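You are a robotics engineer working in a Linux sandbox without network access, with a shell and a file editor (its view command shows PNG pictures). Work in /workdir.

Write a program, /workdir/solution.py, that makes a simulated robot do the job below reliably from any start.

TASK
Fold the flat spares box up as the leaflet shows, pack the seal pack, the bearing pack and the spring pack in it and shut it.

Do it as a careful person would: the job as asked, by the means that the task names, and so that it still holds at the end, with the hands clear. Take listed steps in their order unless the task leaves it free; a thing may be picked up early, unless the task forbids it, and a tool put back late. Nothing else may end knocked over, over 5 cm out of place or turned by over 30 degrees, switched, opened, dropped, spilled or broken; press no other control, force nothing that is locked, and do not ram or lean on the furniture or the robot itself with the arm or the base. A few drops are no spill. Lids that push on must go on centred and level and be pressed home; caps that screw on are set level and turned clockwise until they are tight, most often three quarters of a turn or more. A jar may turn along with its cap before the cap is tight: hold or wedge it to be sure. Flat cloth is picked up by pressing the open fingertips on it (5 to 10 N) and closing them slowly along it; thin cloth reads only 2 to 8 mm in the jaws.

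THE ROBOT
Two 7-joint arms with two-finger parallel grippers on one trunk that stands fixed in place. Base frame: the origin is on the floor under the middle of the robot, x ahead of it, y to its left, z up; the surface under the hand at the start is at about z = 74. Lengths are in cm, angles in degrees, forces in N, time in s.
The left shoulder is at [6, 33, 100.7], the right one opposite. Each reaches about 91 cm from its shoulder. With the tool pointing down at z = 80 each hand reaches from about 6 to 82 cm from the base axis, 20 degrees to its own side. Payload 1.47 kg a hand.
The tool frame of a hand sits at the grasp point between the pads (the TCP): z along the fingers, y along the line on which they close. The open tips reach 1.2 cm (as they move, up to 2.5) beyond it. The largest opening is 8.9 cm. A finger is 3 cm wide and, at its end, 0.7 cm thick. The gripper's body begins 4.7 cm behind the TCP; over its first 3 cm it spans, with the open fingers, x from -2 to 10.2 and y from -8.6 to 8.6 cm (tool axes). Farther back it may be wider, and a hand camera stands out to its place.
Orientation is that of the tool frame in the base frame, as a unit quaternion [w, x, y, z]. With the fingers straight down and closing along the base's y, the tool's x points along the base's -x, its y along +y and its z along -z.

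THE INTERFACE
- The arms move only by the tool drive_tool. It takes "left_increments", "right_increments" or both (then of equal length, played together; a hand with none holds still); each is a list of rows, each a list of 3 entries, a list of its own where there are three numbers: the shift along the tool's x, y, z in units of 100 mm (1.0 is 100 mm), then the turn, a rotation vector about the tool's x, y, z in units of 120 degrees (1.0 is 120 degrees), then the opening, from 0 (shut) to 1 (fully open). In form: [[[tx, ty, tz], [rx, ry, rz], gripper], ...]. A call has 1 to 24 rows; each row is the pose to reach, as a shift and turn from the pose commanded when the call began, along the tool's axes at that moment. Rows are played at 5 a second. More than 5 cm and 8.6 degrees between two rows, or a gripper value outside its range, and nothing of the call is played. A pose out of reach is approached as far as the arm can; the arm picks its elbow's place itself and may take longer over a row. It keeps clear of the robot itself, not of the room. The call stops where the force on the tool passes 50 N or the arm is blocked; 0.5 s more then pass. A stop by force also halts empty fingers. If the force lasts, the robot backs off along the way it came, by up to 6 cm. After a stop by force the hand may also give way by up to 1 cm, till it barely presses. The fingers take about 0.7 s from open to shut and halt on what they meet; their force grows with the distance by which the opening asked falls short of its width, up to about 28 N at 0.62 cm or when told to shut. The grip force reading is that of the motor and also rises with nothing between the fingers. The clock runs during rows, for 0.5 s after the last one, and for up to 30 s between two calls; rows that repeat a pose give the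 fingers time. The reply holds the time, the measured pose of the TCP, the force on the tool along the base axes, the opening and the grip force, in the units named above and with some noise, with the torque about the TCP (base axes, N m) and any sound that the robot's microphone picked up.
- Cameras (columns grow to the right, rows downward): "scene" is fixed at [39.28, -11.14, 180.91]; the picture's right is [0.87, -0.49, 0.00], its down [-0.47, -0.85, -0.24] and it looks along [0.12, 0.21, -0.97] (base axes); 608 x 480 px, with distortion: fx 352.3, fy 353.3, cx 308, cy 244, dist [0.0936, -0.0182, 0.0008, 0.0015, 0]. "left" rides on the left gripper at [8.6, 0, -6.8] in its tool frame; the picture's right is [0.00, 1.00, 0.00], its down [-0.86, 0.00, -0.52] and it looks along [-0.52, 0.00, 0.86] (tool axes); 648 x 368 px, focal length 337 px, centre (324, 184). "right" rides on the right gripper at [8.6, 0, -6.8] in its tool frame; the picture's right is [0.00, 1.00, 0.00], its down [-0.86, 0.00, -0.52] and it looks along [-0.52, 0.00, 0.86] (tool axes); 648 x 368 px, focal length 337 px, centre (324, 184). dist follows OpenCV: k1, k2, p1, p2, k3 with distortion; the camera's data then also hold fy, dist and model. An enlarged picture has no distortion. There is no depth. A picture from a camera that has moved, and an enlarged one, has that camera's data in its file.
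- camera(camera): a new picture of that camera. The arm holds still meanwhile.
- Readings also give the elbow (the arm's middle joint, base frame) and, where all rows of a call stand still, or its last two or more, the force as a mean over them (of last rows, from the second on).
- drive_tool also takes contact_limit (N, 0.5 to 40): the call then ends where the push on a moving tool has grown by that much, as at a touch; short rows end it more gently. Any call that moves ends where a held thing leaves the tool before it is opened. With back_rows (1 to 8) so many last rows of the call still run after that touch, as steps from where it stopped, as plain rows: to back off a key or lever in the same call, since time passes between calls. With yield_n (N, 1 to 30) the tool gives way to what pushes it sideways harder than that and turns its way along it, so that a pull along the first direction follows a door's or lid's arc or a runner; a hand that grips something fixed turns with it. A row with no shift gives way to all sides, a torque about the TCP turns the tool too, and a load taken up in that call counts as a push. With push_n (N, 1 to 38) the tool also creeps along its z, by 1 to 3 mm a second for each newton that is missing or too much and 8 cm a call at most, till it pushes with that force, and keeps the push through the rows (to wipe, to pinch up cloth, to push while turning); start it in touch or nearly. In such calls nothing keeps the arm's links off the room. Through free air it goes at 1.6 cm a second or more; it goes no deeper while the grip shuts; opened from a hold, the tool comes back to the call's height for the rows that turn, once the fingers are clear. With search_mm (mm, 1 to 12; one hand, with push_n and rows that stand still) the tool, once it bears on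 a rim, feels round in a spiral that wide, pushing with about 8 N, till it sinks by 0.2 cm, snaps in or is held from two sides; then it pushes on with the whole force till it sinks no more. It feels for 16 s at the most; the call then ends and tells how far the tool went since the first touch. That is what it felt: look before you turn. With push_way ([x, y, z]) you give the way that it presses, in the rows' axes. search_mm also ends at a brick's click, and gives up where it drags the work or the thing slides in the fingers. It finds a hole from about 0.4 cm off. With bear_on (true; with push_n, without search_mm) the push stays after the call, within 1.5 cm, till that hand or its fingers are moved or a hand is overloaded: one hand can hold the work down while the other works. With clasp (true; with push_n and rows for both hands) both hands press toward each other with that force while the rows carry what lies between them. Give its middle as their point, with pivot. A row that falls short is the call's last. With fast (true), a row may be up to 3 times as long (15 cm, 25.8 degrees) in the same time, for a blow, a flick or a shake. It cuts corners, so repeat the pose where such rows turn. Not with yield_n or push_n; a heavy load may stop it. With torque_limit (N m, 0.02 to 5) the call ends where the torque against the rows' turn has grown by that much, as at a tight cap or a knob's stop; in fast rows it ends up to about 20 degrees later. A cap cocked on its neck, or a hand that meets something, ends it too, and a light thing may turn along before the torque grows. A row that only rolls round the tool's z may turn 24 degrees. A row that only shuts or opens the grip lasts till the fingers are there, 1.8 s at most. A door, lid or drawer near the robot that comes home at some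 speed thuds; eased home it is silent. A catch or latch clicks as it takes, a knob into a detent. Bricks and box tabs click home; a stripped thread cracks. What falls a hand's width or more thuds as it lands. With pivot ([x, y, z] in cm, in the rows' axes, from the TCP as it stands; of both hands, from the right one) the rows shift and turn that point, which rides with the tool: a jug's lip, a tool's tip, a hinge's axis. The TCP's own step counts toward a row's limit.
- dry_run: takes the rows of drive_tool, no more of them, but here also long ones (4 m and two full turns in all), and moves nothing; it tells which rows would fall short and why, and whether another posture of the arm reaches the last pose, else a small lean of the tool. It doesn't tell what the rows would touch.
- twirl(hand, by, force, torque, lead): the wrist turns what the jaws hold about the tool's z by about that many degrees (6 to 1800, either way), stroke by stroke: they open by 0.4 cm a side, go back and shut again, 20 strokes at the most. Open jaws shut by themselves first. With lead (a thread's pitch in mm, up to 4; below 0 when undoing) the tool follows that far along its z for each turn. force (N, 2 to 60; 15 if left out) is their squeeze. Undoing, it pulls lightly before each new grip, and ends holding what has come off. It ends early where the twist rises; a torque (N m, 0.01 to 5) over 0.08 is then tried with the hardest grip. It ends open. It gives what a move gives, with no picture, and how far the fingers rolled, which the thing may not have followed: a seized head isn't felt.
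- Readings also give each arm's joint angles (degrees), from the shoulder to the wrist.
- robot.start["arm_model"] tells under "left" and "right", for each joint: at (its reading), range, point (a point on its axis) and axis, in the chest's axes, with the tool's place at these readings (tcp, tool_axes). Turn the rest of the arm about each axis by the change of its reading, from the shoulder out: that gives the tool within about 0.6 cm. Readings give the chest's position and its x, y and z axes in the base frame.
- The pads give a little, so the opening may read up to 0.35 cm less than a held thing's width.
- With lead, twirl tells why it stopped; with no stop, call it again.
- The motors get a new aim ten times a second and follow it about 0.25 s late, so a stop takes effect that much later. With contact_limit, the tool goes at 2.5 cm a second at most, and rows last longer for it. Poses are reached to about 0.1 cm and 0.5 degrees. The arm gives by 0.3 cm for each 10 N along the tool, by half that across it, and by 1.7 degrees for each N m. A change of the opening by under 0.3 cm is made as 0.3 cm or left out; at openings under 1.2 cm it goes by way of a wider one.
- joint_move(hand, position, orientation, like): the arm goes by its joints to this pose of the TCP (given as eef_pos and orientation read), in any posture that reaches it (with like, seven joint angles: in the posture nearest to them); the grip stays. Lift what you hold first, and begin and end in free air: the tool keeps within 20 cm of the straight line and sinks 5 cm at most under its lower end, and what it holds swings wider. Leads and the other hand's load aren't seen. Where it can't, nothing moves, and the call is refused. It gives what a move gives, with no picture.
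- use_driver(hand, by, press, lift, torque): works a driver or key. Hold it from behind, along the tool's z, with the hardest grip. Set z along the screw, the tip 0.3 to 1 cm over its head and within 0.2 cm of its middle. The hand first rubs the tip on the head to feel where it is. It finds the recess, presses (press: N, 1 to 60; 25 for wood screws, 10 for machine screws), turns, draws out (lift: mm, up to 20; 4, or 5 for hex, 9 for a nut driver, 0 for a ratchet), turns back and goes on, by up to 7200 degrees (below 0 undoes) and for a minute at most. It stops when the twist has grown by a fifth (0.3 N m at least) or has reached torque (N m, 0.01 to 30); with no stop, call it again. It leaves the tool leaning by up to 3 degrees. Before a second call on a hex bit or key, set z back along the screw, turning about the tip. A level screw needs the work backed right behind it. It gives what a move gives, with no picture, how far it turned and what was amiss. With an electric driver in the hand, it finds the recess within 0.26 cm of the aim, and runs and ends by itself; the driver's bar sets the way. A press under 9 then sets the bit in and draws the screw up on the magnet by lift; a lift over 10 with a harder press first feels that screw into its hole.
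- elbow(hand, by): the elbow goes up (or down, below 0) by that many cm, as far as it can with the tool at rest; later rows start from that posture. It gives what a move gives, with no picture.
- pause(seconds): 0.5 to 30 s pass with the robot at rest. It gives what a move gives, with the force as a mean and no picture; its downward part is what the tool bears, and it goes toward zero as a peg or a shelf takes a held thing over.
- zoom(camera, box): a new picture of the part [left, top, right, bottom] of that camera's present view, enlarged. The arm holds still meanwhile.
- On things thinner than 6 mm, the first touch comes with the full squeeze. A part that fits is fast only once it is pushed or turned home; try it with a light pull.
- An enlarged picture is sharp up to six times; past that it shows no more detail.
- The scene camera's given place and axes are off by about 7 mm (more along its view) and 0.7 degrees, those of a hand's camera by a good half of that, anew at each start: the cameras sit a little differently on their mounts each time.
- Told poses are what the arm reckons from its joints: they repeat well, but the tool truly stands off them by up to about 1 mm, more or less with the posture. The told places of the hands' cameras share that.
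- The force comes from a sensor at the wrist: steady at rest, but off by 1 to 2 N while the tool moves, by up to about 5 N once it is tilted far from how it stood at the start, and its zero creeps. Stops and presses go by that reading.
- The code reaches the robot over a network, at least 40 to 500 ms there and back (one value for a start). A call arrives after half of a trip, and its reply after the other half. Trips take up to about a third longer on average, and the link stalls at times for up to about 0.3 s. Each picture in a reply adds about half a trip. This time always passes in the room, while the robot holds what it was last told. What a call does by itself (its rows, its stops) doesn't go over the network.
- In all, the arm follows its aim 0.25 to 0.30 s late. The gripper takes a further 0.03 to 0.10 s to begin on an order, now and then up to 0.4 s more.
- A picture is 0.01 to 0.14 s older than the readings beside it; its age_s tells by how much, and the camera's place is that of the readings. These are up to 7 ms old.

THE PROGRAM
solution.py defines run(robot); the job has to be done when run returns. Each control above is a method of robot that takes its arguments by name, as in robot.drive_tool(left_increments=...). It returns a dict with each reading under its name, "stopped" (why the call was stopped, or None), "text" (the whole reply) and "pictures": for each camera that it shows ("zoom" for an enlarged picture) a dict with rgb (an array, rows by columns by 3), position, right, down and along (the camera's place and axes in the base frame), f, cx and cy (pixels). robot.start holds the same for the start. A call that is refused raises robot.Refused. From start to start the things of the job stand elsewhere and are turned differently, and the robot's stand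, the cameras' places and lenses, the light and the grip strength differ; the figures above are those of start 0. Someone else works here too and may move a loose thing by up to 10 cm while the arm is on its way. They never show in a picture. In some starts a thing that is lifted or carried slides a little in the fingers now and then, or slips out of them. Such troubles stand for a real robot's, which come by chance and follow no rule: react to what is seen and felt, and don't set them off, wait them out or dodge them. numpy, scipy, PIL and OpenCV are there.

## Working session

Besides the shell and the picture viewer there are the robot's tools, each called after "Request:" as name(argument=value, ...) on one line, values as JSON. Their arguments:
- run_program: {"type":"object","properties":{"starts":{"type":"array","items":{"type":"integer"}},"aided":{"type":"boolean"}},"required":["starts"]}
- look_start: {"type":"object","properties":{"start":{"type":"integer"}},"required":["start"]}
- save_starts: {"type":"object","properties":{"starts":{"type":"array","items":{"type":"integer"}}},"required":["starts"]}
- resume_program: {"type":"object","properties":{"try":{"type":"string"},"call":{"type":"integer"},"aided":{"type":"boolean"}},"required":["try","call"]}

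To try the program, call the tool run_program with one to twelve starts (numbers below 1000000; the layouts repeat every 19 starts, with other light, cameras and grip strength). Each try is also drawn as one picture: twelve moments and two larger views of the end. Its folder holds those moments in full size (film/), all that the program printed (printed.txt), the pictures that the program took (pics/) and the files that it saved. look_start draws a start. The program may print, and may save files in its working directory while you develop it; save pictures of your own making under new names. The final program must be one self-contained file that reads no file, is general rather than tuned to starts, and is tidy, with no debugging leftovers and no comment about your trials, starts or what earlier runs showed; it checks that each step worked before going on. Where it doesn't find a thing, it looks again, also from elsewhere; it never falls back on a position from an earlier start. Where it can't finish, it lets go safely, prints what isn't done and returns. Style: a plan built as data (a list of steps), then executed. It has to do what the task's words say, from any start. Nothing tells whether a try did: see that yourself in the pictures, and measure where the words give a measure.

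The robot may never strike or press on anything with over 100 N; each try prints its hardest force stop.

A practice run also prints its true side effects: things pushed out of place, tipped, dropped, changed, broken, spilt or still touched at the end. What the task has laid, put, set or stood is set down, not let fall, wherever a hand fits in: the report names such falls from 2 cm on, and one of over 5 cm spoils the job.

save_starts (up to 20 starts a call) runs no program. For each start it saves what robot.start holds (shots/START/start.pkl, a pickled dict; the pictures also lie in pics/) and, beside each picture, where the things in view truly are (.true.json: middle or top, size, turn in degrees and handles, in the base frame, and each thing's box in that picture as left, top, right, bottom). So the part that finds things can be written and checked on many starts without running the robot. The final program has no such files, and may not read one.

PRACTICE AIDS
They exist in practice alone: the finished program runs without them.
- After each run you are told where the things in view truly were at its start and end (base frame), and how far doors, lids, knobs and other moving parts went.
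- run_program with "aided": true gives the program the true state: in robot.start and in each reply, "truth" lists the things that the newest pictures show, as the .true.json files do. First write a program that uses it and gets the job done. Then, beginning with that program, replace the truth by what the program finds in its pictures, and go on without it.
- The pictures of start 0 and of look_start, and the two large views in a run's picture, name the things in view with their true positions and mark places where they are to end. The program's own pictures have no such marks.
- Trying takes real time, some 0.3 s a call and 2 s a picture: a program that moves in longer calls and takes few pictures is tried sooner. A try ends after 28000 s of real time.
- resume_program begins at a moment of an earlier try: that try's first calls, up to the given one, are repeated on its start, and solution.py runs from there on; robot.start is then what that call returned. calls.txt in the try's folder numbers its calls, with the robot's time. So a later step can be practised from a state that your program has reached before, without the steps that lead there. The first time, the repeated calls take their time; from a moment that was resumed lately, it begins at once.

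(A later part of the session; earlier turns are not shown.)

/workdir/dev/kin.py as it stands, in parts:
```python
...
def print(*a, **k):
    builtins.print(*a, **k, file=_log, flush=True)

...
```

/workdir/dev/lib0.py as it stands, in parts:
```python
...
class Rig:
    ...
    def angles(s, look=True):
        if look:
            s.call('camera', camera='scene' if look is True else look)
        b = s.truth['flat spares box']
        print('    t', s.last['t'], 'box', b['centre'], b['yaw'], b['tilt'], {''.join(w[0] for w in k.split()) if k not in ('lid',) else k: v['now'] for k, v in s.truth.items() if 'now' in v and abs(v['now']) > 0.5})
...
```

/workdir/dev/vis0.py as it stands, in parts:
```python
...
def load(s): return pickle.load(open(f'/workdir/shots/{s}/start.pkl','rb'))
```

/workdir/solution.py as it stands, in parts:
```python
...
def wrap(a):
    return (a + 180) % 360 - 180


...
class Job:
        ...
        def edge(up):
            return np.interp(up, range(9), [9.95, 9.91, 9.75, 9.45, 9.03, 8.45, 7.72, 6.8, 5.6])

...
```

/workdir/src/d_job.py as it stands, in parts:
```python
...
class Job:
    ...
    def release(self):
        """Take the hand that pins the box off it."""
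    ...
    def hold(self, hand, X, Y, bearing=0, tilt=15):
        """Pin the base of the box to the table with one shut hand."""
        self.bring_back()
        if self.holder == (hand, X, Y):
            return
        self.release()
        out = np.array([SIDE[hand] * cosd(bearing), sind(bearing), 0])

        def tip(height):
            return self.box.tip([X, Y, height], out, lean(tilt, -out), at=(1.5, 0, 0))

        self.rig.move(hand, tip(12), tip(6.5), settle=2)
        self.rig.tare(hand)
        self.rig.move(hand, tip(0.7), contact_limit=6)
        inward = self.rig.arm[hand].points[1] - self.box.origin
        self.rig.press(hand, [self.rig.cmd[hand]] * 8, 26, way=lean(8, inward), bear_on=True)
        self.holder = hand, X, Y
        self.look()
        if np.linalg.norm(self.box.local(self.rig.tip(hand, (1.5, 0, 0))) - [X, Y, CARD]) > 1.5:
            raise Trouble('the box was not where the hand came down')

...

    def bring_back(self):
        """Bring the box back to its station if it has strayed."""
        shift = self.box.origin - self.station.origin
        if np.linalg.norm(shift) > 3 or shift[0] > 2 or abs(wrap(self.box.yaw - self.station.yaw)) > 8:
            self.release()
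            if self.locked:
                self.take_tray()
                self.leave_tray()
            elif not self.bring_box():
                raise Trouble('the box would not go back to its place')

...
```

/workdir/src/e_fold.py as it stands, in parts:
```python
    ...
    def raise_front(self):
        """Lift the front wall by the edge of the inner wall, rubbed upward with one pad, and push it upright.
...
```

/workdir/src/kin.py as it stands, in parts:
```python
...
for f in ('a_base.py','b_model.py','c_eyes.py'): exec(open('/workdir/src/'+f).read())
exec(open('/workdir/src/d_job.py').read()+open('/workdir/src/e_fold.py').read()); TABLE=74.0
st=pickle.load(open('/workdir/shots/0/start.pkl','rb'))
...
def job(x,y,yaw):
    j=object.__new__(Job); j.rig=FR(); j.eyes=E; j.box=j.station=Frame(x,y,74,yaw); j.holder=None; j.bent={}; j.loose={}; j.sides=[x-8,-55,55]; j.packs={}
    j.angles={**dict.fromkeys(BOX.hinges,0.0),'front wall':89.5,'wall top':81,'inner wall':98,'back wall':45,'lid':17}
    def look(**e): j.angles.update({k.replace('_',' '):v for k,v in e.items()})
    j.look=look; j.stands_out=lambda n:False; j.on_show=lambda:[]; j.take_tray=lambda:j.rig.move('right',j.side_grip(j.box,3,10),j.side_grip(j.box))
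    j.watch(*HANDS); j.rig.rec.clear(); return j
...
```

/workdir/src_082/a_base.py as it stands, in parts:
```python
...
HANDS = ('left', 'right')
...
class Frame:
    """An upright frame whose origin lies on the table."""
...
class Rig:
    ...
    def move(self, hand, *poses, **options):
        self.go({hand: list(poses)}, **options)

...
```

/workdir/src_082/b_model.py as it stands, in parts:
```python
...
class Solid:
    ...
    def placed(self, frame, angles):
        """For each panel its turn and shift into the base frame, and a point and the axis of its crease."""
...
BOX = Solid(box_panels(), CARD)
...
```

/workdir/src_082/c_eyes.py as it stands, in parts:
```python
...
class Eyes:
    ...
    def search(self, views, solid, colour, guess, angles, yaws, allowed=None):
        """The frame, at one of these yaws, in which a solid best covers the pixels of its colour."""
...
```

```bash
cd /workdir/runs; python3 - <<'E'
import glob,pickle,re,collections,numpy as np
d=collections.defaultdict(list)
for f in sorted(glob.glob('0[67]*_start*/states.pkl')):
    try: S=pickle.load(open(f,'rb'))
    except Exception as e: continue
    s=int(re.search(r'start(\d+)',f).group(1))
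    for n,b in S.items():
        j=pickle.loads(b)['job']
        if j.get('station') and j.get('box'): d[n].append((j['box'][1]-j['station'][1],j['box'][1]-j['sides'][0],s))
for n,v in d.items():
    a=np.array(v)
    if len(a)>20: print(n.ljust(42),len(a),np.percentile(a[:,0],[0,5,50,95,100]).round(1),'min to edge %.1f (%d)'%(a[:,1].min(),a[a[:,1].argmin(),2]))
E
cd ../src; cat > /tmp/a.py <<'E'
__name__='x'
exec(open('/workdir/src/kin.py').read())
def com(ang):
    pl=BOX.placed(Frame(0,0,0,0),{**dict.fromkeys(BOX.hinges,0.0),**ang}); M=0;S=0
    for n,(R,t,_,_) in pl.items():
        o=np.float32(BOX.panels[n].outline); m=cv2.moments(o); A=abs(m['m00']); c=np.array([m['m10'],m['m01'],0])/m['m00']
        M+=A; S=S+A*(R@c+t)
    return (S/M).round(1)
T={'front wall':89.5,'wall top':81,'inner wall':98,**{f'{h} {p}':90 for h in HANDS for p in('side','front ear','back ear')}}
print(com({}),com(T),com({**T,'back wall':44,'lid':17}),com({**T,'back wall':44,'lid':17,'flap':53,'left wing':95,'right wing':95}))
for x in (51.5,53.5,54.5,55.5,56.5):
    j=job(x,-10,90); j.angles.update({'back wall':0,'lid':0,'front wall':0,'wall top':0,'inner wall':0}); j.hold=lambda*a,**k:None; j.land=lambda h,p:(j.rig.move(h,p),0)[1]
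    j.rig.press=lambda h,p,*a,**k:j.rig.move(h,*p); j.rig.force=lambda h:-j.box.R[:,1]*5
    j.raise_front(); print(x,[round(r[1],1) for r in j.rig.rec][:50:3]); j.rig.rec.clear()
E
./py /tmp/a.py
```

```text
fold the right side up                     34 [-0.6 -0.5  0.1  0.9  1. ] min to edge 7.8 (33)
lift the right side                        33 [-0.7 -0.6 -0.   0.7  0.8] min to edge 7.6 (33)
lift the left side                         33 [-0.5 -0.3  0.2  1.1  1.2] min to edge 8.0 (52)
fold the left side up                      33 [-0.5 -0.3  0.4  1.1  1.3] min to edge 8.0 (52)
fold the left front ear in                 33 [-0.4 -0.1  0.6  1.4  1.4] min to edge 8.2 (33)
fold the left back ear in                  33 [-0.4 -0.1  0.5  1.4  1.4] min to edge 8.2 (33)
stand the left side upright                33 [-0.4 -0.   0.6  1.5  1.5] min to edge 8.3 (33)
fold the right front ear in                33 [-0.3 -0.   0.5  1.5  1.5] min to edge 8.3 (33)
fold the right back ear in                 33 [-0.3 -0.1  0.4  1.3  1.3] min to edge 8.0 (33)
stand the right side upright               33 [-0.3 -0.1  0.5  1.4  1.4] min to edge 8.1 (33)
fold the front wall up                     39 [-0.2 -0.   0.7  1.4  1.4] min to edge 8.0 (33)
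set the packs aside                        34 [-6.3 -4.   5.3  8.8 10.5] min to edge 11.5 (23)
turn the flat box lid toward the robot     33 [-6.3 -4.2  5.8  8.9 10.5] min to edge 11.5 (23)
check the cameras on the flat box          32 [-0.7 -0.6 -0.1  0.4  0.7] min to edge 6.8 (33)
roll the inner wall over the ears          32 [-0.2 -0.   0.6  1.3  1.4] min to edge 8.0 (33)
press its tabs into the slots              32 [-0.2 -0.   0.7  1.5  1.6] min to edge 8.2 (33)
fold the back wall and the lid up          32 [-0.4 -0.3  0.4  1.1  1.2] min to edge 7.7 (33)
fold the wings up                          32 [-0.2 -0.1  0.   0.1  0.2] min to edge 7.9 (33)
fold the left wing in                      34 [-0.2 -0.1  0.   0.2  0.2] min to edge 7.8 (33)
fold the right wing in                     23 [-0.2 -0.1  0.1  0.3  0.4] min to edge 7.9 (33)
fold the flap in                           22 [-0.5 -0.4  0.   0.3  0.3] min to edge 7.6 (33)
pack the seal pack                         21 [-0.7 -0.4 -0.   0.3  0.3] min to edge 7.3 (33)
[-0.   4.7  0. ] [-0.   5.6  1. ] [-0.   3.9  4.3] [0.  3.8 4.3]
51.5 [3.5, 4.6, 4.6, 4.7, 6.3, 8.0, 8.3, 8.7, 9.2, 9.9, 10.7, 11.9, 12.9]
53.5 [1.6, 2.7, 2.7, 2.8, 4.3, 6.0, 6.3, 6.7, 7.2, 7.9, 8.8, 9.9, 11.1]
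54.5 [0.7, 1.8, 1.8, 1.8, 3.4, 5.0, 5.3, 5.7, 6.3, 7.0, 7.8, 9.0, 10.2]
55.5 [-0.3, 0.9, 0.9, 0.9, 2.4, 4.1, 4.4, 4.8, 5.3, 6.0, 6.9, 8.0, 9.3]
56.5 [-1.2, -0.1, -0.1, -0.1, 1.4, 3.1, 3.4, 3.8, 4.3, 5.0, 5.9, 7.0, 8.3]
```

```bash
cd /workdir/src; python3 - <<'E'
s=open('d_job.py').read()
old=s[s.index('    def bring_back(self):'):s.index('            self.release()\n            if self.locked:')]
new='''    def bring_back(self):
        """Bring the box back to its station if it has strayed, or stands too near the table's edge."""
        shift = self.box.origin - self.station.origin
        if (np.linalg.norm(shift) > 3 or shift[0] > 2 or self.box.origin[0] < self.sides[0] + 6
                or abs(wrap(self.box.yaw - self.station.yaw)) > 8):
'''
open('d_job.py','w').write(s.replace(old,new))
E
./mk final; cd ..; python3 -m pyflakes solution.py 2>&1 | head; awk 'length>120' solution.py | head; wc -l solution.py; cp solution.py solution_086.py; rm -rf src_086; cp -r src src_086
```

```text
python3.13: No module named pyflakes
1724 solution.py
```

Request:
run_program(starts=[242,261,280,229,230,231,232,233,234,235])

```text
start 242: the program ran to its end; ended at 797 s after 381 calls; force stops 0; side effects: none; picture: runs/086_start242/film.png
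truly, at the start (base frame, cm): flat spares box middle [63.3, 0.6, 74.1], turned -13.0 degrees; seal pack middle [64.6, 35.1, 74.9], turned 55.0 degrees; flat spares box inside top [63.3, 0.7, 74.3], turned -13.0 degrees; bearing pack middle [55.0, -24.2, 74.9], turned 179.0 degrees; spring pack middle [55.6, -35.5, 74.9], turned 21.0 degrees; flat spares box left lid wing middle [56.1, 20.1, 74.1], turned to 0.0 degrees (shut 90.0, open 0.0); flat spares box left back ear middle [53.1, 12.0, 74.1], turned to 0.0 degrees (shut 90.0, open 0.0); flat spares box lid middle [67.2, 17.2, 74.1], turned to -0.0 degrees (shut 90.0, open 0.0); flat spares box lid flap middle [69.0, 24.9, 74.1], turned to 0.0 degrees (shut 90.0, open 0.0); flat spares box back wall middle [65.3, 9.2, 74.1], turned to -0.0 degrees (shut 90.0, open 0.0); flat spares box left side middle [51.0, 3.4, 74.1], turned to 0.0 degrees (shut 90.0, open 0.0); flat spares box right lid wing middle [78.4, 14.9, 74.1], turned to 0.0 degrees (shut 90.0, open 0.0); flat spares box right back ear middle [77.5, 6.2, 74.1], turned to 0.0 degrees (shut 90.0, open 0.0); flat spares box left front ear middle [49.0, -5.3, 74.1], turned to -0.0 degrees (shut 90.0, open 0.0); flat spares box inner wall middle [60.0, -13.3, 74.1], turned to -0.0 degrees (shut 90.0, open 0.0); flat spares box wall top middle [60.6, -10.7, 74.1], turned to -0.0 degrees (shut 90.0, open 0.0)
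truly, at the end (base frame, cm): flat spares box left lid wing middle [53.9, -15.9, 76.9], turned to 92.7 degrees (shut 90.0, open 0.0); flat spares box right lid wing middle [54.7, 3.4, 76.9], turned to 90.3 degrees (shut 90.0, open 0.0); flat spares box left side middle [54.4, -16.5, 76.6], turned to 89.7 degrees (shut 90.0, open 0.0); flat spares box right side middle [55.2, 3.8, 76.6], turned to 90.1 degrees (shut 90.0, open 0.0); flat spares box lid middle [54.1, -6.3, 78.7], turned to 95.0 degrees (shut 90.0, open 0.0); flat spares box wall top middle [60.9, -6.6, 79.0], turned to 80.6 degrees (shut 90.0, open 0.0); flat spares box back wall middle [48.3, -6.1, 76.6], turned to 87.5 degrees (shut 90.0, open 0.0); flat spares box inner wall middle [60.5, -6.6, 76.7], turned to 98.4 degrees (shut 90.0, open 0.0); flat spares box lid flap middle [60.1, -6.5, 76.5], turned to 84.7 degrees (shut 90.0, open 0.0); flat spares box front wall middle [61.2, -6.6, 76.6], turned to 89.5 degrees (shut 90.0, open 0.0)
truly, parts that move: flat spares box left lid wing turns from 90 (shut) to 0 (open) degrees: 0 at the start, 0 to 157.2 on the way, 92.7 at the end; flat spares box left back ear turns from 90 (shut) to 0 (open) degrees: 0 at the start, -27.9 to 159.7 on the way, 89.4 at the end; flat spares box lid turns from 90 (shut) to 0 (open) degrees: -0 at the start, -1.1 to 95 on the way, 95 at the end; flat spares box lid flap turns from 90 (shut) to 0 (open) degrees: 0 at the start, -0.6 to 103.4 on the way, 84.7 at the end; flat spares box back wall turns from 90 (shut) to 0 (open) degrees: -0 at the start, -1.4 to 90.7 on the way, 87.5 at the end; flat spares box left side turns from 90 (shut) to 0 (open) degrees: 0 at the start, 0 to 146.1 on the way, 89.7 at the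 end; flat spares box right lid wing turns from 90 (shut) to 0 (open) degrees: 0 at the start, -0.7 to 153.1 on the way, 90.3 at the end; flat spares box right back ear turns from 90 (shut) to 0 (open) degrees: 0 at the start, -27.1 to 161.9 on the way, 89.4 at the end
The box is folded, packed and shut.

start 261: the program ran to its end; ended at 865 s after 435 calls; force stops 0; side effects: none; picture: runs/086_start261/film.png
truly, at the start (base frame, cm): flat spares box middle [63.3, 0.6, 74.1], turned -13.0 degrees; seal pack middle [64.6, 35.1, 74.9], turned 55.0 degrees; flat spares box inside top [63.3, 0.7, 74.3], turned -13.0 degrees; bearing pack middle [55.0, -24.2, 74.9], turned 179.0 degrees; spring pack middle [55.6, -35.5, 74.9], turned 21.0 degrees; flat spares box left front ear middle [49.0, -5.3, 74.1], turned to -0.0 degrees (shut 90.0, open 0.0); flat spares box left back ear middle [53.1, 12.0, 74.1], turned to 0.0 degrees (shut 90.0, open 0.0); flat spares box inner wall middle [60.0, -13.3, 74.1], turned to -0.0 degrees (shut 90.0, open 0.0); flat spares box left lid wing middle [56.1, 20.1, 74.1], turned to 0.0 degrees (shut 90.0, open 0.0); flat spares box left side middle [51.0, 3.4, 74.1], turned to 0.0 degrees (shut 90.0, open 0.0); flat spares box wall top middle [60.6, -10.7, 74.1], turned to -0.0 degrees (shut 90.0, open 0.0); flat spares box front wall middle [61.3, -8.0, 74.1], turned to -0.0 degrees (shut 90.0, open 0.0); flat spares box back wall middle [65.3, 9.2, 74.1], turned to -0.0 degrees (shut 90.0, open 0.0); flat spares box lid middle [67.2, 17.2, 74.1], turned to -0.0 degrees (shut 90.0, open 0.0); flat spares box lid flap middle [69.0, 24.9, 74.1], turned to 0.0 degrees (shut 90.0, open 0.0); flat spares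 box right front ear middle [73.5, -11.0, 74.1], turned to -0.0 degrees (shut 90.0, open 0.0)
truly, at the end (base frame, cm): flat spares box inside top [54.4, -6.0, 74.3], turned 89.0 degrees; flat spares box left lid wing middle [53.9, -15.5, 76.9], turned to 95.2 degrees (shut 90.0, open 0.0); flat spares box right lid wing middle [54.3, 3.7, 76.9], turned to 88.8 degrees (shut 90.0, open 0.0); flat spares box left side middle [54.3, -16.1, 76.6], turned to 91.3 degrees (shut 90.0, open 0.0); flat spares box right side middle [54.8, 4.1, 76.6], turned to 90.0 degrees (shut 90.0, open 0.0); flat spares box lid middle [53.9, -6.0, 78.7], turned to 94.7 degrees (shut 90.0, open 0.0); flat spares box wall top middle [60.7, -6.2, 79.0], turned to 80.6 degrees (shut 90.0, open 0.0); flat spares box back wall middle [48.0, -5.9, 76.6], turned to 87.5 degrees (shut 90.0, open 0.0); flat spares box inner wall middle [60.3, -6.1, 76.7], turned to 98.5 degrees (shut 90.0, open 0.0); flat spares box lid flap middle [59.8, -6.1, 76.5], turned to 85.0 degrees (shut 90.0, open 0.0); flat spares box front wall middle [61.0, -6.2, 76.6], turned to 89.5 degrees (shut 90.0, open 0.0)
truly, parts that move: flat spares box left front ear turns from 90 (shut) to 0 (open) degrees: -0 at the start, -27.9 to 152.4 on the way, 89.6 at the end; flat spares box left back ear turns from 90 (shut) to 0 (open) degrees: 0 at the start, -27.9 to 161 on the way, 89.5 at the end; flat spares box inner wall turns from 90 (shut) to 0 (open) degrees: -0 at the start, -0 to 108.9 on the way, 98.5 at the end; flat spares box left lid wing turns from 90 (shut) to 0 (open) degrees: 0 at the start, -0.1 to 165.3 on the way, 95.2 at the end; flat spares box left side turns from 90 (shut) to 0 (open) degrees: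 0 at the start, 0 to 146.4 on the way, 91.3 at the end; flat spares box wall top turns from 90 (shut) to 0 (open) degrees: -0 at the start, -0 to 97.8 on the way, 80.6 at the end; flat spares box front wall turns from 90 (shut) to 0 (open) degrees: -0 at the start, -0 to 91.5 on the way, 89.5 at the end; flat spares box back wall turns from 90 (shut) to 0 (open) degrees: -0 at the start, -0.9 to 90.7 on the way, 87.5 at the end
check the cameras on the flat box: it did not work
check the cameras on the flat box: it did not work
fold the right wing in: it did not work
The box is folded, packed and shut.

start 280: the program ran to its end; ended at 818 s after 379 calls; force stops 0; side effects: none; picture: runs/086_start280/film.png
truly, at the start (base frame, cm): flat spares box middle [63.3, 0.6, 74.1], turned -13.0 degrees; seal pack middle [64.6, 35.1, 74.9], turned 55.0 degrees; flat spares box inside top [63.3, 0.7, 74.3], turned -13.0 degrees; bearing pack middle [55.0, -24.2, 74.9], turned 179.0 degrees; spring pack middle [55.6, -35.5, 74.9], turned 21.0 degrees; flat spares box inner wall middle [60.0, -13.3, 74.1], turned to -0.0 degrees (shut 90.0, open 0.0); flat spares box wall top middle [60.6, -10.7, 74.1], turned to -0.0 degrees (shut 90.0, open 0.0); flat spares box front wall middle [61.3, -8.0, 74.1], turned to -0.0 degrees (shut 90.0, open 0.0); flat spares box left back ear middle [53.1, 12.0, 74.1], turned to 0.0 degrees (shut 90.0, open 0.0); flat spares box left front ear middle [49.0, -5.3, 74.1], turned to -0.0 degrees (shut 90.0, open 0.0); flat spares box right front ear middle [73.5, -11.0, 74.1], turned to -0.0 degrees (shut 90.0, open 0.0); flat spares box left side middle [51.0, 3.4, 74.1], turned to 0.0 degrees (shut 90.0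, open 0.0); flat spares box left lid wing middle [56.1, 20.1, 74.1], turned to 0.0 degrees (shut 90.0, open 0.0); flat spares box back wall middle [65.3, 9.2, 74.1], turned to -0.0 degrees (shut 90.0, open 0.0); flat spares box right side middle [75.5, -2.3, 74.1], turned to 0.0 degrees (shut 90.0, open 0.0); flat spares box lid middle [67.2, 17.2, 74.1], turned to -0.0 degrees (shut 90.0, open 0.0)
truly, at the end (base frame, cm): flat spares box inside top [53.9, -5.9, 74.3], turned 91.0 degrees; flat spares box right lid wing middle [53.4, 3.9, 77.1], turned to 89.1 degrees (shut 90.0, open 0.0); flat spares box left lid wing middle [53.8, -15.5, 77.1], turned to 91.9 degrees (shut 90.0, open 0.0); flat spares box right side middle [53.8, 4.3, 76.6], turned to 89.7 degrees (shut 90.0, open 0.0); flat spares box left side middle [54.2, -16.0, 76.6], turned to 90.9 degrees (shut 90.0, open 0.0); flat spares box lid middle [53.3, -5.9, 78.9], turned to 93.3 degrees (shut 90.0, open 0.0); flat spares box wall top middle [60.1, -5.7, 79.0], turned to 80.7 degrees (shut 90.0, open 0.0); flat spares box back wall middle [47.5, -6.0, 76.6], turned to 87.4 degrees (shut 90.0, open 0.0); flat spares box lid flap middle [59.3, -5.8, 76.8], turned to 86.3 degrees (shut 90.0, open 0.0); flat spares box inner wall middle [59.8, -5.8, 76.7], turned to 98.4 degrees (shut 90.0, open 0.0); flat spares box front wall middle [60.5, -5.7, 76.6], turned to 89.5 degrees (shut 90.0, open 0.0)
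truly, parts that move: flat spares box inner wall turns from 90 (shut) to 0 (open) degrees: -0 at the start, -0 to 108.7 on the way, 98.4 at the end; flat spares box wall top turns from 90 (shut) to 0 (open) degrees: -0 at the start, -0 to 97.8 on the way, 80.7 at the end; flat spares box front wall turns from 90 (shut) to 0 (open) degrees: -0 at the start, -0 to 91.3 on the way, 89.5 at the end; flat spares box left back ear turns from 90 (shut) to 0 (open) degrees: 0 at the start, -27.9 to 158.7 on the way, 89.5 at the end; flat spares box left front ear turns from 90 (shut) to 0 (open) degrees: -0 at the start, -27.9 to 150.1 on the way, 89.6 at the end; flat spares box right front ear turns from 90 (shut) to 0 (open) degrees: -0 at the start, -26.6 to 151.4 on the way, 89.6 at the end; flat spares box left side turns from 90 (shut) to 0 (open) degrees: 0 at the start, 0 to 146.5 on the way, 90.9 at the end; flat spares box left lid wing turns from 90 (shut) to 0 (open) degrees: 0 at the start, 0 to 155.5 on the way, 91.9 at the end
The box is folded, packed and shut.

start 229: the program ran to its end; ended at 1027 s after 442 calls; force stops 0; side effects: none; picture: runs/086_start229/film.png
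truly, at the start (base frame, cm): flat spares box middle [51.3, -21.4, 74.1], turned -93.0 degrees; seal pack middle [48.0, 14.8, 74.9], turned -129.0 degrees; flat spares box inside top [51.5, -21.4, 74.3], turned -93.0 degrees; bearing pack middle [36.3, -6.6, 74.9], turned 71.0 degrees; spring pack middle [65.9, -40.2, 74.9], turned 115.0 degrees; flat spares box right front ear middle [41.7, -33.4, 74.1], turned to -0.0 degrees (shut 90.0, open 0.0); flat spares box right side middle [50.7, -33.9, 74.1], turned to 0.0 degrees (shut 90.0, open 0.0); flat spares box front wall middle [42.5, -20.9, 74.1], turned to -0.0 degrees (shut 90.0, open 0.0); flat spares box wall top middle [39.8, -20.8, 74.1], turned to -0.0 degrees (shut 90.0, open 0.0); flat spares box inner wall middle [37.1, -20.6, 74.1], turned to -0.0 degrees (shut 90.0, open 0.0); flat spares box left front ear middle [43.0, -8.4, 74.1], turned to -0.0 degrees (shut 90.0, open 0.0); flat spares box right back ear middle [59.4, -34.4, 74.1], turned to 0.0 degrees (shut 90.0, open 0.0); flat spares box left side middle [52.0, -8.8, 74.1], turned to 0.0 degrees (shut 90.0, open 0.0); flat spares box back wall middle [60.1, -21.8, 74.1], turned to -0.0 degrees (shut 90.0, open 0.0); flat spares box left back ear middle [60.7, -9.3, 74.1], turned to 0.0 degrees (shut 90.0, open 0.0); flat spares box right lid wing middle [68.1, -33.7, 74.1], turned to 0.0 degrees (shut 90.0, open 0.0)
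truly, at the end (base frame, cm): flat spares box inside top [53.3, -6.2, 74.3], turned 91.0 degrees; flat spares box right lid wing middle [52.8, 3.4, 77.0], turned to 92.5 degrees (shut 90.0, open 0.0); flat spares box left lid wing middle [53.1, -15.9, 77.0], turned to 90.9 degrees (shut 90.0, open 0.0); flat spares box right side middle [53.3, 3.9, 76.6], turned to 90.1 degrees (shut 90.0, open 0.0); flat spares box left side middle [53.6, -16.3, 76.6], turned to 91.0 degrees (shut 90.0, open 0.0); flat spares box lid middle [52.7, -6.2, 78.8], turned to 94.1 degrees (shut 90.0, open 0.0); flat spares box wall top middle [59.5, -6.1, 79.0], turned to 80.8 degrees (shut 90.0, open 0.0); flat spares box back wall middle [46.9, -6.3, 76.6], turned to 87.5 degrees (shut 90.0, open 0.0); flat spares box lid flap middle [58.7, -6.1, 76.6], turned to 85.6 degrees (shut 90.0, open 0.0); flat spares box inner wall middle [59.2, -6.1, 76.7], turned to 98.3 degrees (shut 90.0, open 0.0); flat spares box front wall middle [59.9, -6.1, 76.6], turned to 89.5 degrees (shut 90.0, open 0.0)
truly, parts that move: flat spares box right front ear turns from 90 (shut) to 0 (open) degrees: -0 at the start, -28.1 to 151.9 on the way, 89.6 at the end; flat spares box right side turns from 90 (shut) to 0 (open) degrees: 0 at the start, 0 to 146.7 on the way, 90.1 at the end; flat spares box front wall turns from 90 (shut) to 0 (open) degrees: -0 at the start, -0 to 91.1 on the way, 89.5 at the end; flat spares box wall top turns from 90 (shut) to 0 (open) degrees: -0 at the start, -0 to 97.8 on the way, 80.8 at the end; flat spares box inner wall turns from 90 (shut) to 0 (open) degrees: -0 at the start, -0 to 109 on the way, 98.3 at the end; flat spares box left front ear turns from 90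 (shut) to 0 (open) degrees: -0 at the start, -26.7 to 149.9 on the way, 89.6 at the end; flat spares box right back ear turns from 90 (shut) to 0 (open) degrees: 0 at the start, -28 to 160.3 on the way, 89.4 at the end; flat spares box left side turns from 90 (shut) to 0 (open) degrees: 0 at the start, 0 to 145.7 on the way, 91 at the end
pack the seal pack: stopped in row 4 (left hand): the force on the tool changed by as much as was asked; the commanded pose now lies on the row's line, as far along as the tool got
pack the seal pack: it did not work
The box is folded, packed and shut.

start 230: the program ran to its end; ended at 696 s after 445 calls; force stops 0; side effects: none; picture: runs/086_start230/film.png
truly, at the start (base frame, cm): flat spares box middle [58.1, 18.1, 74.1], turned 168.0 degrees; seal pack middle [44.3, 39.5, 74.9], turned -139.0 degrees; flat spares box inside top [58.1, 18.0, 74.3], turned 168.0 degrees; bearing pack middle [44.6, -15.8, 74.9], turned -55.0 degrees; spring pack middle [43.3, -27.5, 74.9], turned -7.0 degrees; flat spares box lid flap middle [52.8, -6.3, 74.1], turned to 0.0 degrees (shut 90.0, open 0.0); flat spares box right lid wing middle [43.2, 3.5, 74.1], turned to 0.0 degrees (shut 90.0, open 0.0); flat spares box right side middle [45.8, 20.8, 74.1], turned to 0.0 degrees (shut 90.0, open 0.0); flat spares box lid middle [54.5, 1.4, 74.1], turned to -0.0 degrees (shut 90.0, open 0.0); flat spares box right back ear middle [44.0, 12.2, 74.1], turned to 0.0 degrees (shut 90.0, open 0.0); flat spares box right front ear middle [47.8, 29.6, 74.1], turned to -0.0 degrees (shut 90.0, open 0.0); flat spares box left lid wing middle [65.6, -1.3, 74.1], turned to 0.0 degrees (shut 90.0, open 0.0); flat spares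 box back wall middle [56.2, 9.5, 74.1], turned to -0.0 degrees (shut 90.0, open 0.0); flat spares box front wall middle [60.0, 26.7, 74.1], turned to -0.0 degrees (shut 90.0, open 0.0); flat spares box wall top middle [60.6, 29.4, 74.1], turned to -0.0 degrees (shut 90.0, open 0.0); flat spares box inner wall middle [61.1, 32.0, 74.1], turned to -0.0 degrees (shut 90.0, open 0.0)
truly, at the end (base frame, cm): flat spares box middle [58.1, 18.1, 74.1], turned 168.0 degrees; seal pack middle [44.3, 39.5, 74.9], turned -139.0 degrees; flat spares box inside top [58.1, 18.0, 74.3], turned 168.0 degrees; bearing pack middle [44.6, -15.8, 74.9], turned -55.0 degrees; spring pack middle [43.3, -27.5, 74.9], turned -7.0 degrees; flat spares box inner wall middle [61.1, 32.0, 74.1], turned to -0.0 degrees (shut 90.0, open 0.0); flat spares box wall top middle [60.6, 29.4, 74.1], turned to -0.0 degrees (shut 90.0, open 0.0); flat spares box right front ear middle [47.8, 29.6, 74.1], turned to -0.0 degrees (shut 90.0, open 0.0); flat spares box front wall middle [60.0, 26.7, 74.1], turned to -0.0 degrees (shut 90.0, open 0.0); flat spares box right side middle [45.8, 20.8, 74.1], turned to 0.0 degrees (shut 90.0, open 0.0); flat spares box left front ear middle [72.3, 24.2, 74.1], turned to -0.0 degrees (shut 90.0, open 0.0); spares box leaflet middle [90.5, 34.9, 87.3], turned -74.0 degrees
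truly, parts that move: flat spares box lid flap turns from 90 (shut) to 0 (open) degrees: 0 at the start, 0 to 0 on the way, 0 at the end; flat spares box right lid wing turns from 90 (shut) to 0 (open) degrees: 0 at the start, 0 to 0 on the way, 0 at the end; flat spares box right side turns from 90 (shut) to 0 (open) degrees: 0 at the start, 0 to 0 on the way, 0 at the end; flat spares box lid turns from 90 (shut) to 0 (open) degrees: -0 at the start, -0 to -0 on the way, -0 at the end; flat spares box right back ear turns from 90 (shut) to 0 (open) degrees: 0 at the start, 0 to 0 on the way, 0 at the end; flat spares box right front ear turns from 90 (shut) to 0 (open) degrees: -0 at the start, -0 to -0 on the way, -0 at the end; flat spares box left lid wing turns from 90 (shut) to 0 (open) degrees: 0 at the start, 0 to 0 on the way, 0 at the end; flat spares box back wall turns from 90 (shut) to 0 (open) degrees: -0 at the start, -0 to -0 on the way, -0 at the end
set the packs aside: the spring pack does not stay in one place
set the packs aside: the spring pack does not stay in one place
set the packs aside: the spring pack does not stay in one place
set the packs aside: the spring pack does not stay in one place
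set the packs aside: the spring pack does not stay in one place
set the packs aside: the spring pack does not stay in one place
set the packs aside: the spring pack does not stay in one place
set the packs aside: the spring pack does not stay in one place
Not done: set the packs aside; turn the flat box lid toward the robot; see that no pack is in the way; check the cameras on the flat box; lift the right side; fold the right side up; lift the left side; fold the left side up; fold the left front ear in; fold the left back ear in; stand the left side upright; fold the right front ear in; fold the right back ear in; stand the right side upright; fold the front wall up; roll the inner wall over the ears; press its tabs into the slots; fold the back wall and the lid up; fold the wings up; fold the left wing in; fold the right wing in; fold the flap in; pack the seal pack; pack the bearing pack; pack the spring pack; count the packs in the tray; shut the lid; see that the wings are inside

start 231: the program ran to its end; ended at 822 s after 396 calls; force stops 0; side effects: none; picture: runs/086_start231/film.png
truly, at the start (base frame, cm): flat spares box middle [60.0, -3.1, 74.1], turned -12.0 degrees; seal pack middle [62.6, 35.1, 74.9], turned -43.0 degrees; flat spares box inside top [60.0, -3.0, 74.3], turned -12.0 degrees; bearing pack middle [51.0, -28.3, 74.9], turned -31.0 degrees; spring pack middle [64.1, -31.3, 74.9], turned -89.0 degrees; flat spares box inner wall middle [57.0, -17.1, 74.1], turned to -0.0 degrees (shut 90.0, open 0.0); flat spares box wall top middle [57.5, -14.4, 74.1], turned to -0.0 degrees (shut 90.0, open 0.0); flat spares box front wall middle [58.1, -11.8, 74.1], turned to -0.0 degrees (shut 90.0, open 0.0); flat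 spares box left front ear middle [45.8, -9.3, 74.1], turned to -0.0 degrees (shut 90.0, open 0.0); flat spares box left back ear middle [49.5, 8.1, 74.1], turned to 0.0 degrees (shut 90.0, open 0.0); flat spares box left lid wing middle [52.4, 16.3, 74.1], turned to 0.0 degrees (shut 90.0, open 0.0); flat spares box right front ear middle [70.3, -14.6, 74.1], turned to -0.0 degrees (shut 90.0, open 0.0); flat spares box left side middle [47.7, -0.5, 74.1], turned to 0.0 degrees (shut 90.0, open 0.0); flat spares box back wall middle [61.8, 5.5, 74.1], turned to -0.0 degrees (shut 90.0, open 0.0); flat spares box lid middle [63.6, 13.6, 74.1], turned to -0.0 degrees (shut 90.0, open 0.0); flat spares box lid flap middle [65.2, 21.3, 74.1], turned to 0.0 degrees (shut 90.0, open 0.0)
truly, at the end (base frame, cm): flat spares box middle [53.4, -7.5, 74.1], turned 86.0 degrees; flat spares box inside top [53.2, -7.5, 74.3], turned 86.0 degrees; flat spares box left lid wing middle [52.2, -17.2, 77.1], turned to 89.7 degrees (shut 90.0, open 0.0); flat spares box right lid wing middle [53.5, 2.2, 77.1], turned to 91.2 degrees (shut 90.0, open 0.0); flat spares box left side middle [52.7, -17.6, 76.6], turned to 90.6 degrees (shut 90.0, open 0.0); flat spares box right side middle [54.0, 2.6, 76.6], turned to 90.0 degrees (shut 90.0, open 0.0); flat spares box lid middle [52.6, -7.5, 78.8], turned to 93.6 degrees (shut 90.0, open 0.0); flat spares box wall top middle [59.4, -7.9, 79.0], turned to 80.7 degrees (shut 90.0, open 0.0); flat spares box back wall middle [46.9, -7.1, 76.6], turned to 87.4 degrees (shut 90.0, open 0.0); flat spares box lid flap middle [58.6, -7.9, 76.8], turned to 86.1 degrees (shut 90.0, open 0.0); flat spares box inner wall middle [59.1, -7.9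, 76.7], turned to 98.3 degrees (shut 90.0, open 0.0); flat spares box front wall middle [59.8, -7.9, 76.6], turned to 89.5 degrees (shut 90.0, open 0.0)
truly, parts that move: flat spares box inner wall turns from 90 (shut) to 0 (open) degrees: -0 at the start, -0 to 109.1 on the way, 98.3 at the end; flat spares box wall top turns from 90 (shut) to 0 (open) degrees: -0 at the start, -0 to 97.8 on the way, 80.7 at the end; flat spares box front wall turns from 90 (shut) to 0 (open) degrees: -0 at the start, -0 to 91.3 on the way, 89.5 at the end; flat spares box left front ear turns from 90 (shut) to 0 (open) degrees: -0 at the start, -24.8 to 152.1 on the way, 89.6 at the end; flat spares box left back ear turns from 90 (shut) to 0 (open) degrees: 0 at the start, -24.8 to 160.1 on the way, 89.5 at the end; flat spares box left lid wing turns from 90 (shut) to 0 (open) degrees: 0 at the start, 0 to 151.8 on the way, 89.7 at the end; flat spares box right front ear turns from 90 (shut) to 0 (open) degrees: -0 at the start, -25.4 to 151.7 on the way, 89.6 at the end; flat spares box left side turns from 90 (shut) to 0 (open) degrees: 0 at the start, 0 to 145 on the way, 90.6 at the end
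pack the bearing pack: it did not work
The box is folded, packed and shut.

start 232: the program ran to its end; ended at 924 s after 414 calls; force stops 0; side effects: none; picture: runs/086_start232/film.png
truly, at the start (base frame, cm): flat spares box middle [53.5, -15.4, 74.1], turned -92.0 degrees; seal pack middle [47.8, 11.5, 74.9], turned -27.0 degrees; flat spares box inside top [53.7, -15.4, 74.3], turned -92.0 degrees; bearing pack middle [60.9, -40.7, 74.9], turned 86.0 degrees; spring pack middle [77.0, -44.8, 74.9], turned 82.0 degrees; flat spares box right front ear middle [44.2, -27.7, 74.1], turned to -0.0 degrees (shut 90.0, open 0.0); flat spares box right side middle [53.2, -28.0, 74.1], turned to 0.0 degrees (shut 90.0, open 0.0); flat spares box left front ear middle [44.9, -2.6, 74.1], turned to -0.0 degrees (shut 90.0, open 0.0); flat spares box right back ear middle [61.9, -28.2, 74.1], turned to 0.0 degrees (shut 90.0, open 0.0); flat spares box left side middle [53.9, -2.8, 74.1], turned to 0.0 degrees (shut 90.0, open 0.0); flat spares box inner wall middle [39.3, -15.0, 74.1], turned to -0.0 degrees (shut 90.0, open 0.0); flat spares box wall top middle [42.0, -15.1, 74.1], turned to -0.0 degrees (shut 90.0, open 0.0); flat spares box front wall middle [44.7, -15.1, 74.1], turned to -0.0 degrees (shut 90.0, open 0.0); flat spares box left back ear middle [62.7, -3.1, 74.1], turned to 0.0 degrees (shut 90.0, open 0.0); flat spares box right lid wing middle [70.6, -27.4, 74.1], turned to 0.0 degrees (shut 90.0, open 0.0); flat spares box back wall middle [62.4, -15.7, 74.1], turned to -0.0 degrees (shut 90.0, open 0.0)
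truly, at the end (base frame, cm): flat spares box inside top [53.0, -7.1, 74.3], turned 88.0 degrees; flat spares box left lid wing middle [52.4, -16.7, 77.0], turned to 90.5 degrees (shut 90.0, open 0.0); flat spares box right lid wing middle [53.1, 2.6, 77.0], turned to 90.4 degrees (shut 90.0, open 0.0); flat spares box left side middle [52.8, -17.2, 76.6], turned to 90.2 degrees (shut 90.0, open 0.0); flat spares box right side middle [53.6, 3.1, 76.6], turned to 89.9 degrees (shut 90.0, open 0.0); flat spares box lid middle [52.5, -7.0, 78.8], turned to 93.8 degrees (shut 90.0, open 0.0); flat spares box wall top middle [59.3, -7.3, 79.0], turned to 80.8 degrees (shut 90.0, open 0.0); flat spares box back wall middle [46.7, -6.8, 76.6], turned to 87.4 degrees (shut 90.0, open 0.0); flat spares box lid flap middle [58.5, -7.3, 76.7], turned to 85.9 degrees (shut 90.0, open 0.0); flat spares box inner wall middle [58.9, -7.3, 76.7], turned to 98.2 degrees (shut 90.0, open 0.0); flat spares box front wall middle [59.6, -7.3, 76.6], turned to 89.5 degrees (shut 90.0, open 0.0)
truly, parts that move: flat spares box right front ear turns from 90 (shut) to 0 (open) degrees: -0 at the start, -27.9 to 148.2 on the way, 89.6 at the end; flat spares box right side turns from 90 (shut) to 0 (open) degrees: 0 at the start, 0 to 146.5 on the way, 89.9 at the end; flat spares box left front ear turns from 90 (shut) to 0 (open) degrees: -0 at the start, -27.9 to 150.6 on the way, 89.6 at the end; flat spares box right back ear turns from 90 (shut) to 0 (open) degrees: 0 at the start, -27.9 to 161.4 on the way, 89.4 at the end; flat spares box left side turns from 90 (shut) to 0 (open) degrees: 0 at the start, 0 to 146.5 on the way, 90.2 at the end; flat spares box inner wall turns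 from 90 (shut) to 0 (open) degrees: -0 at the start, -0 to 108.7 on the way, 98.2 at the end; flat spares box wall top turns from 90 (shut) to 0 (open) degrees: -0 at the start, -0 to 97.7 on the way, 80.8 at the end; flat spares box front wall turns from 90 (shut) to 0 (open) degrees: -0 at the start, -0 to 91.3 on the way, 89.5 at the end
pack the bearing pack: it did not work
The box is folded, packed and shut.

start 233: the program ran to its end; ended at 749 s after 336 calls; force stops 0; side effects: none; picture: runs/086_start233/film.png
truly, at the start (base frame, cm): flat spares box middle [57.4, -5.0, 74.1], turned 124.0 degrees; seal pack middle [46.1, 15.2, 74.9], turned -5.0 degrees; flat spares box inside top [57.3, -5.1, 74.3], turned 124.0 degrees; bearing pack middle [60.7, -35.2, 74.9], turned -108.0 degrees; spring pack middle [73.5, -37.1, 74.9], turned 8.0 degrees; flat spares box left lid wing middle [49.6, -24.3, 74.1], turned to 0.0 degrees (shut 90.0, open 0.0); flat spares box right side middle [50.3, 5.4, 74.1], turned to 0.0 degrees (shut 90.0, open 0.0); flat spares box left back ear middle [57.3, -20.3, 74.1], turned to 0.0 degrees (shut 90.0, open 0.0); flat spares box right front ear middle [57.8, 10.5, 74.1], turned to -0.0 degrees (shut 90.0, open 0.0); flat spares box right back ear middle [43.1, 0.4, 74.1], turned to 0.0 degrees (shut 90.0, open 0.0); flat spares box left side middle [64.6, -15.3, 74.1], turned to 0.0 degrees (shut 90.0, open 0.0); flat spares box front wall middle [64.7, 0.0, 74.1], turned to -0.0 degrees (shut 90.0, open 0.0); flat spares box wall top middle [67.0, 1.6, 74.1], turned to -0.0 degrees (shut 90.0, open 0.0); flat spares box lid middle [43.3, -14.7, 74.1], turned to -0.0 degrees (shut 90.0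, open 0.0); flat spares box lid flap middle [36.8, -19.1, 74.1], turned to 0.0 degrees (shut 90.0, open 0.0); flat spares box right lid wing middle [36.6, -5.4, 74.1], turned to 0.0 degrees (shut 90.0, open 0.0)
truly, at the end (base frame, cm): flat spares box right lid wing middle [52.8, 4.1, 77.1], turned to 93.0 degrees (shut 90.0, open 0.0); flat spares box left lid wing middle [53.0, -15.1, 77.1], turned to 94.3 degrees (shut 90.0, open 0.0); flat spares box right side middle [53.2, 4.7, 76.6], turned to 89.4 degrees (shut 90.0, open 0.0); flat spares box left side middle [53.5, -15.6, 76.6], turned to 90.6 degrees (shut 90.0, open 0.0); flat spares box lid middle [52.6, -5.5, 78.9], turned to 93.5 degrees (shut 90.0, open 0.0); flat spares box wall top middle [59.4, -5.4, 79.0], turned to 80.6 degrees (shut 90.0, open 0.0); flat spares box back wall middle [46.8, -5.6, 76.6], turned to 87.4 degrees (shut 90.0, open 0.0); flat spares box lid flap middle [58.6, -5.4, 76.8], turned to 86.2 degrees (shut 90.0, open 0.0); flat spares box inner wall middle [59.1, -5.4, 76.7], turned to 98.4 degrees (shut 90.0, open 0.0); flat spares box front wall middle [59.8, -5.4, 76.6], turned to 89.5 degrees (shut 90.0, open 0.0)
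truly, parts that move: flat spares box left lid wing turns from 90 (shut) to 0 (open) degrees: 0 at the start, -0.2 to 159.3 on the way, 94.3 at the end; flat spares box right side turns from 90 (shut) to 0 (open) degrees: 0 at the start, 0 to 145.4 on the way, 89.4 at the end; flat spares box left back ear turns from 90 (shut) to 0 (open) degrees: 0 at the start, -27 to 156.9 on the way, 89.5 at the end; flat spares box right front ear turns from 90 (shut) to 0 (open) degrees: -0 at the start, -25.9 to 155.5 on the way, 89.6 at the end; flat spares box right back ear turns from 90 (shut) to 0 (open) degrees: 0 at the start, -25.9 to 163.9 on the way, 89.4 at the end; flat spares box left side turns from 90 (shut) to 0 (open) degrees: 0 at the start, 0 to 145.7 on the way, 90.6 at the end; flat spares box front wall turns from 90 (shut) to 0 (open) degrees: -0 at the start, -0 to 91.2 on the way, 89.5 at the end; flat spares box wall top turns from 90 (shut) to 0 (open) degrees: -0 at the start, -0 to 97.7 on the way, 80.6 at the end
The box is folded, packed and shut.

start 234: the program ran to its end; ended at 812 s after 384 calls; force stops 0; side effects: none; picture: runs/086_start234/film.png
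truly, at the start (base frame, cm): flat spares box middle [57.3, 12.4, 74.1], turned 155.0 degrees; seal pack middle [48.6, 34.0, 74.9], turned -121.0 degrees; flat spares box inside top [57.3, 12.2, 74.3], turned 155.0 degrees; bearing pack middle [63.1, -29.8, 74.9], turned -178.0 degrees; spring pack middle [54.1, -24.4, 74.9], turned 94.0 degrees; flat spares box right side middle [45.9, 17.7, 74.1], turned to 0.0 degrees (shut 90.0, open 0.0); flat spares box right back ear middle [42.3, 9.7, 74.1], turned to 0.0 degrees (shut 90.0, open 0.0); flat spares box right front ear middle [49.8, 25.8, 74.1], turned to -0.0 degrees (shut 90.0, open 0.0); flat spares box lid flap middle [46.8, -10.3, 74.1], turned to 0.0 degrees (shut 90.0, open 0.0); flat spares box right lid wing middle [39.6, 1.5, 74.1], turned to 0.0 degrees (shut 90.0, open 0.0); flat spares box back wall middle [53.6, 4.4, 74.1], turned to -0.0 degrees (shut 90.0, open 0.0); flat spares box front wall middle [61.1, 20.4, 74.1], turned to -0.0 degrees (shut 90.0, open 0.0); flat spares box lid middle [50.1, -3.1, 74.1], turned to -0.0 degrees (shut 90.0, open 0.0); flat spares box wall top middle [62.2, 22.8, 74.1], turned to -0.0 degrees (shut 90.0, open 0.0); flat spares box inner wall middle [63.4, 25.3, 74.1], turned to -0.0 degrees (shut 90.0, open 0.0); flat spares box left lid wing middle [60.4, -8.3, 74.1], turned to 0.0 degrees (shut 90.0, open 0.0)
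truly, at the end (base frame, cm): flat spares box left lid wing middle [52.6, -16.6, 76.9], turned to 89.5 degrees (shut 90.0, open 0.0); flat spares box right lid wing middle [53.3, 2.8, 76.9], turned to 91.0 degrees (shut 90.0, open 0.0); flat spares box left side middle [53.0, -17.0, 76.6], turned to 91.5 degrees (shut 90.0, open 0.0); flat spares box right side middle [53.8, 3.3, 76.6], turned to 90.2 degrees (shut 90.0, open 0.0); flat spares box lid middle [52.7, -6.9, 78.7], turned to 94.6 degrees (shut 90.0, open 0.0); flat spares box wall top middle [59.5, -7.1, 79.0], turned to 80.9 degrees (shut 90.0, open 0.0); flat spares box back wall middle [46.9, -6.6, 76.6], turned to 87.5 degrees (shut 90.0, open 0.0); flat spares box inner wall middle [59.2, -7.1, 76.7], turned to 98.1 degrees (shut 90.0, open 0.0); flat spares box lid flap middle [58.7, -7.1, 76.5], turned to 85.1 degrees (shut 90.0, open 0.0); flat spares box front wall middle [59.9, -7.1, 76.6], turned to 89.5 degrees (shut 90.0, open 0.0)
truly, parts that move: flat spares box right side turns from 90 (shut) to 0 (open) degrees: 0 at the start, 0 to 148.8 on the way, 90.2 at the end; flat spares box right back ear turns from 90 (shut) to 0 (open) degrees: 0 at the start, -37.4 to 157.7 on the way, 89.4 at the end; flat spares box right front ear turns from 90 (shut) to 0 (open) degrees: -0 at the start, -37.4 to 148.1 on the way, 89.6 at the end; flat spares box lid flap turns from 90 (shut) to 0 (open) degrees: 0 at the start, -0.1 to 98 on the way, 85.1 at the end; flat spares box right lid wing turns from 90 (shut) to 0 (open) degrees: 0 at the start, 0 to 155.2 on the way, 91 at the end; flat spares box back wall turns from 90 (shut) to 0 (open) degrees: -0 at the start, -0.6 to 90.7 on the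 way, 87.5 at the end; flat spares box front wall turns from 90 (shut) to 0 (open) degrees: -0 at the start, -0 to 91.6 on the way, 89.5 at the end; flat spares box lid turns from 90 (shut) to 0 (open) degrees: -0 at the start, -0.1 to 94.6 on the way, 94.6 at the end
The box is folded, packed and shut.

start 235: the program ran to its end; ended at 939 s after 422 calls; force stops 0; side effects: none; picture: runs/086_start235/film.png
truly, at the start (base frame, cm): flat spares box middle [47.3, 9.0, 74.1], turned -32.0 degrees; seal pack middle [47.8, 41.2, 74.9], turned -107.0 degrees; flat spares box inside top [47.4, 9.1, 74.3], turned -32.0 degrees; bearing pack middle [38.6, -17.7, 74.9], turned 56.0 degrees; spring pack middle [56.4, -21.1, 74.9], turned -33.0 degrees; flat spares box left lid wing middle [46.8, 29.8, 74.1], turned to 0.0 degrees (shut 90.0, open 0.0); flat spares box lid middle [56.3, 23.5, 74.1], turned to -0.0 degrees (shut 90.0, open 0.0); flat spares box left back ear middle [41.3, 23.0, 74.1], turned to 0.0 degrees (shut 90.0, open 0.0); flat spares box back wall middle [52.0, 16.5, 74.1], turned to -0.0 degrees (shut 90.0, open 0.0); flat spares box lid flap middle [60.5, 30.2, 74.1], turned to 0.0 degrees (shut 90.0, open 0.0); flat spares box inner wall middle [39.8, -3.1, 74.1], turned to -0.0 degrees (shut 90.0, open 0.0); flat spares box right front ear middle [53.2, -5.3, 74.1], turned to -0.0 degrees (shut 90.0, open 0.0); flat spares box wall top middle [41.2, -0.9, 74.1], turned to -0.0 degrees (shut 90.0, open 0.0); flat spares box left side middle [36.6, 15.6, 74.1], turned to 0.0 degrees (shut 90.0, open 0.0); flat spares box front wall middle [42.6, 1.5, 74.1], turned to -0.0 degrees (shut 90.0, open 0.0); flat spares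 box right lid wing middle [66.2, 17.7, 74.1], turned to 0.0 degrees (shut 90.0, open 0.0)
truly, at the end (base frame, cm): flat spares box left lid wing middle [52.9, -16.1, 77.1], turned to 92.2 degrees (shut 90.0, open 0.0); flat spares box right lid wing middle [53.4, 3.2, 77.1], turned to 90.1 degrees (shut 90.0, open 0.0); flat spares box left side middle [53.4, -16.6, 76.6], turned to 90.6 degrees (shut 90.0, open 0.0); flat spares box right side middle [53.9, 3.7, 76.6], turned to 89.5 degrees (shut 90.0, open 0.0); flat spares box lid middle [52.9, -6.5, 78.9], turned to 93.2 degrees (shut 90.0, open 0.0); flat spares box wall top middle [59.7, -6.7, 79.0], turned to 80.7 degrees (shut 90.0, open 0.0); flat spares box back wall middle [47.1, -6.3, 76.6], turned to 87.4 degrees (shut 90.0, open 0.0); flat spares box lid flap middle [58.9, -6.6, 76.9], turned to 86.4 degrees (shut 90.0, open 0.0); flat spares box inner wall middle [59.3, -6.7, 76.7], turned to 98.4 degrees (shut 90.0, open 0.0); flat spares box front wall middle [60.0, -6.7, 76.6], turned to 89.5 degrees (shut 90.0, open 0.0)
truly, parts that move: flat spares box left lid wing turns from 90 (shut) to 0 (open) degrees: 0 at the start, 0 to 156.1 on the way, 92.2 at the end; flat spares box lid turns from 90 (shut) to 0 (open) degrees: -0 at the start, -0 to 93.2 on the way, 93.2 at the end; flat spares box left back ear turns from 90 (shut) to 0 (open) degrees: 0 at the start, -28.4 to 159.5 on the way, 89.5 at the end; flat spares box back wall turns from 90 (shut) to 0 (open) degrees: -0 at the start, -0.5 to 90.7 on the way, 87.4 at the end; flat spares box lid flap turns from 90 (shut) to 0 (open) degrees: 0 at the start, -0.2 to 104.6 on the way, 86.4 at the end; flat spares box inner wall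 turns from 90 (shut) to 0 (open) degrees: -0 at the start, -0 to 108.3 on the way, 98.4 at the end; flat spares box right front ear turns from 90 (shut) to 0 (open) degrees: -0 at the start, -24.4 to 149.9 on the way, 89.6 at the end; flat spares box wall top turns from 90 (shut) to 0 (open) degrees: -0 at the start, -0 to 97.8 on the way, 80.7 at the end
The box is folded, packed and shut.
```

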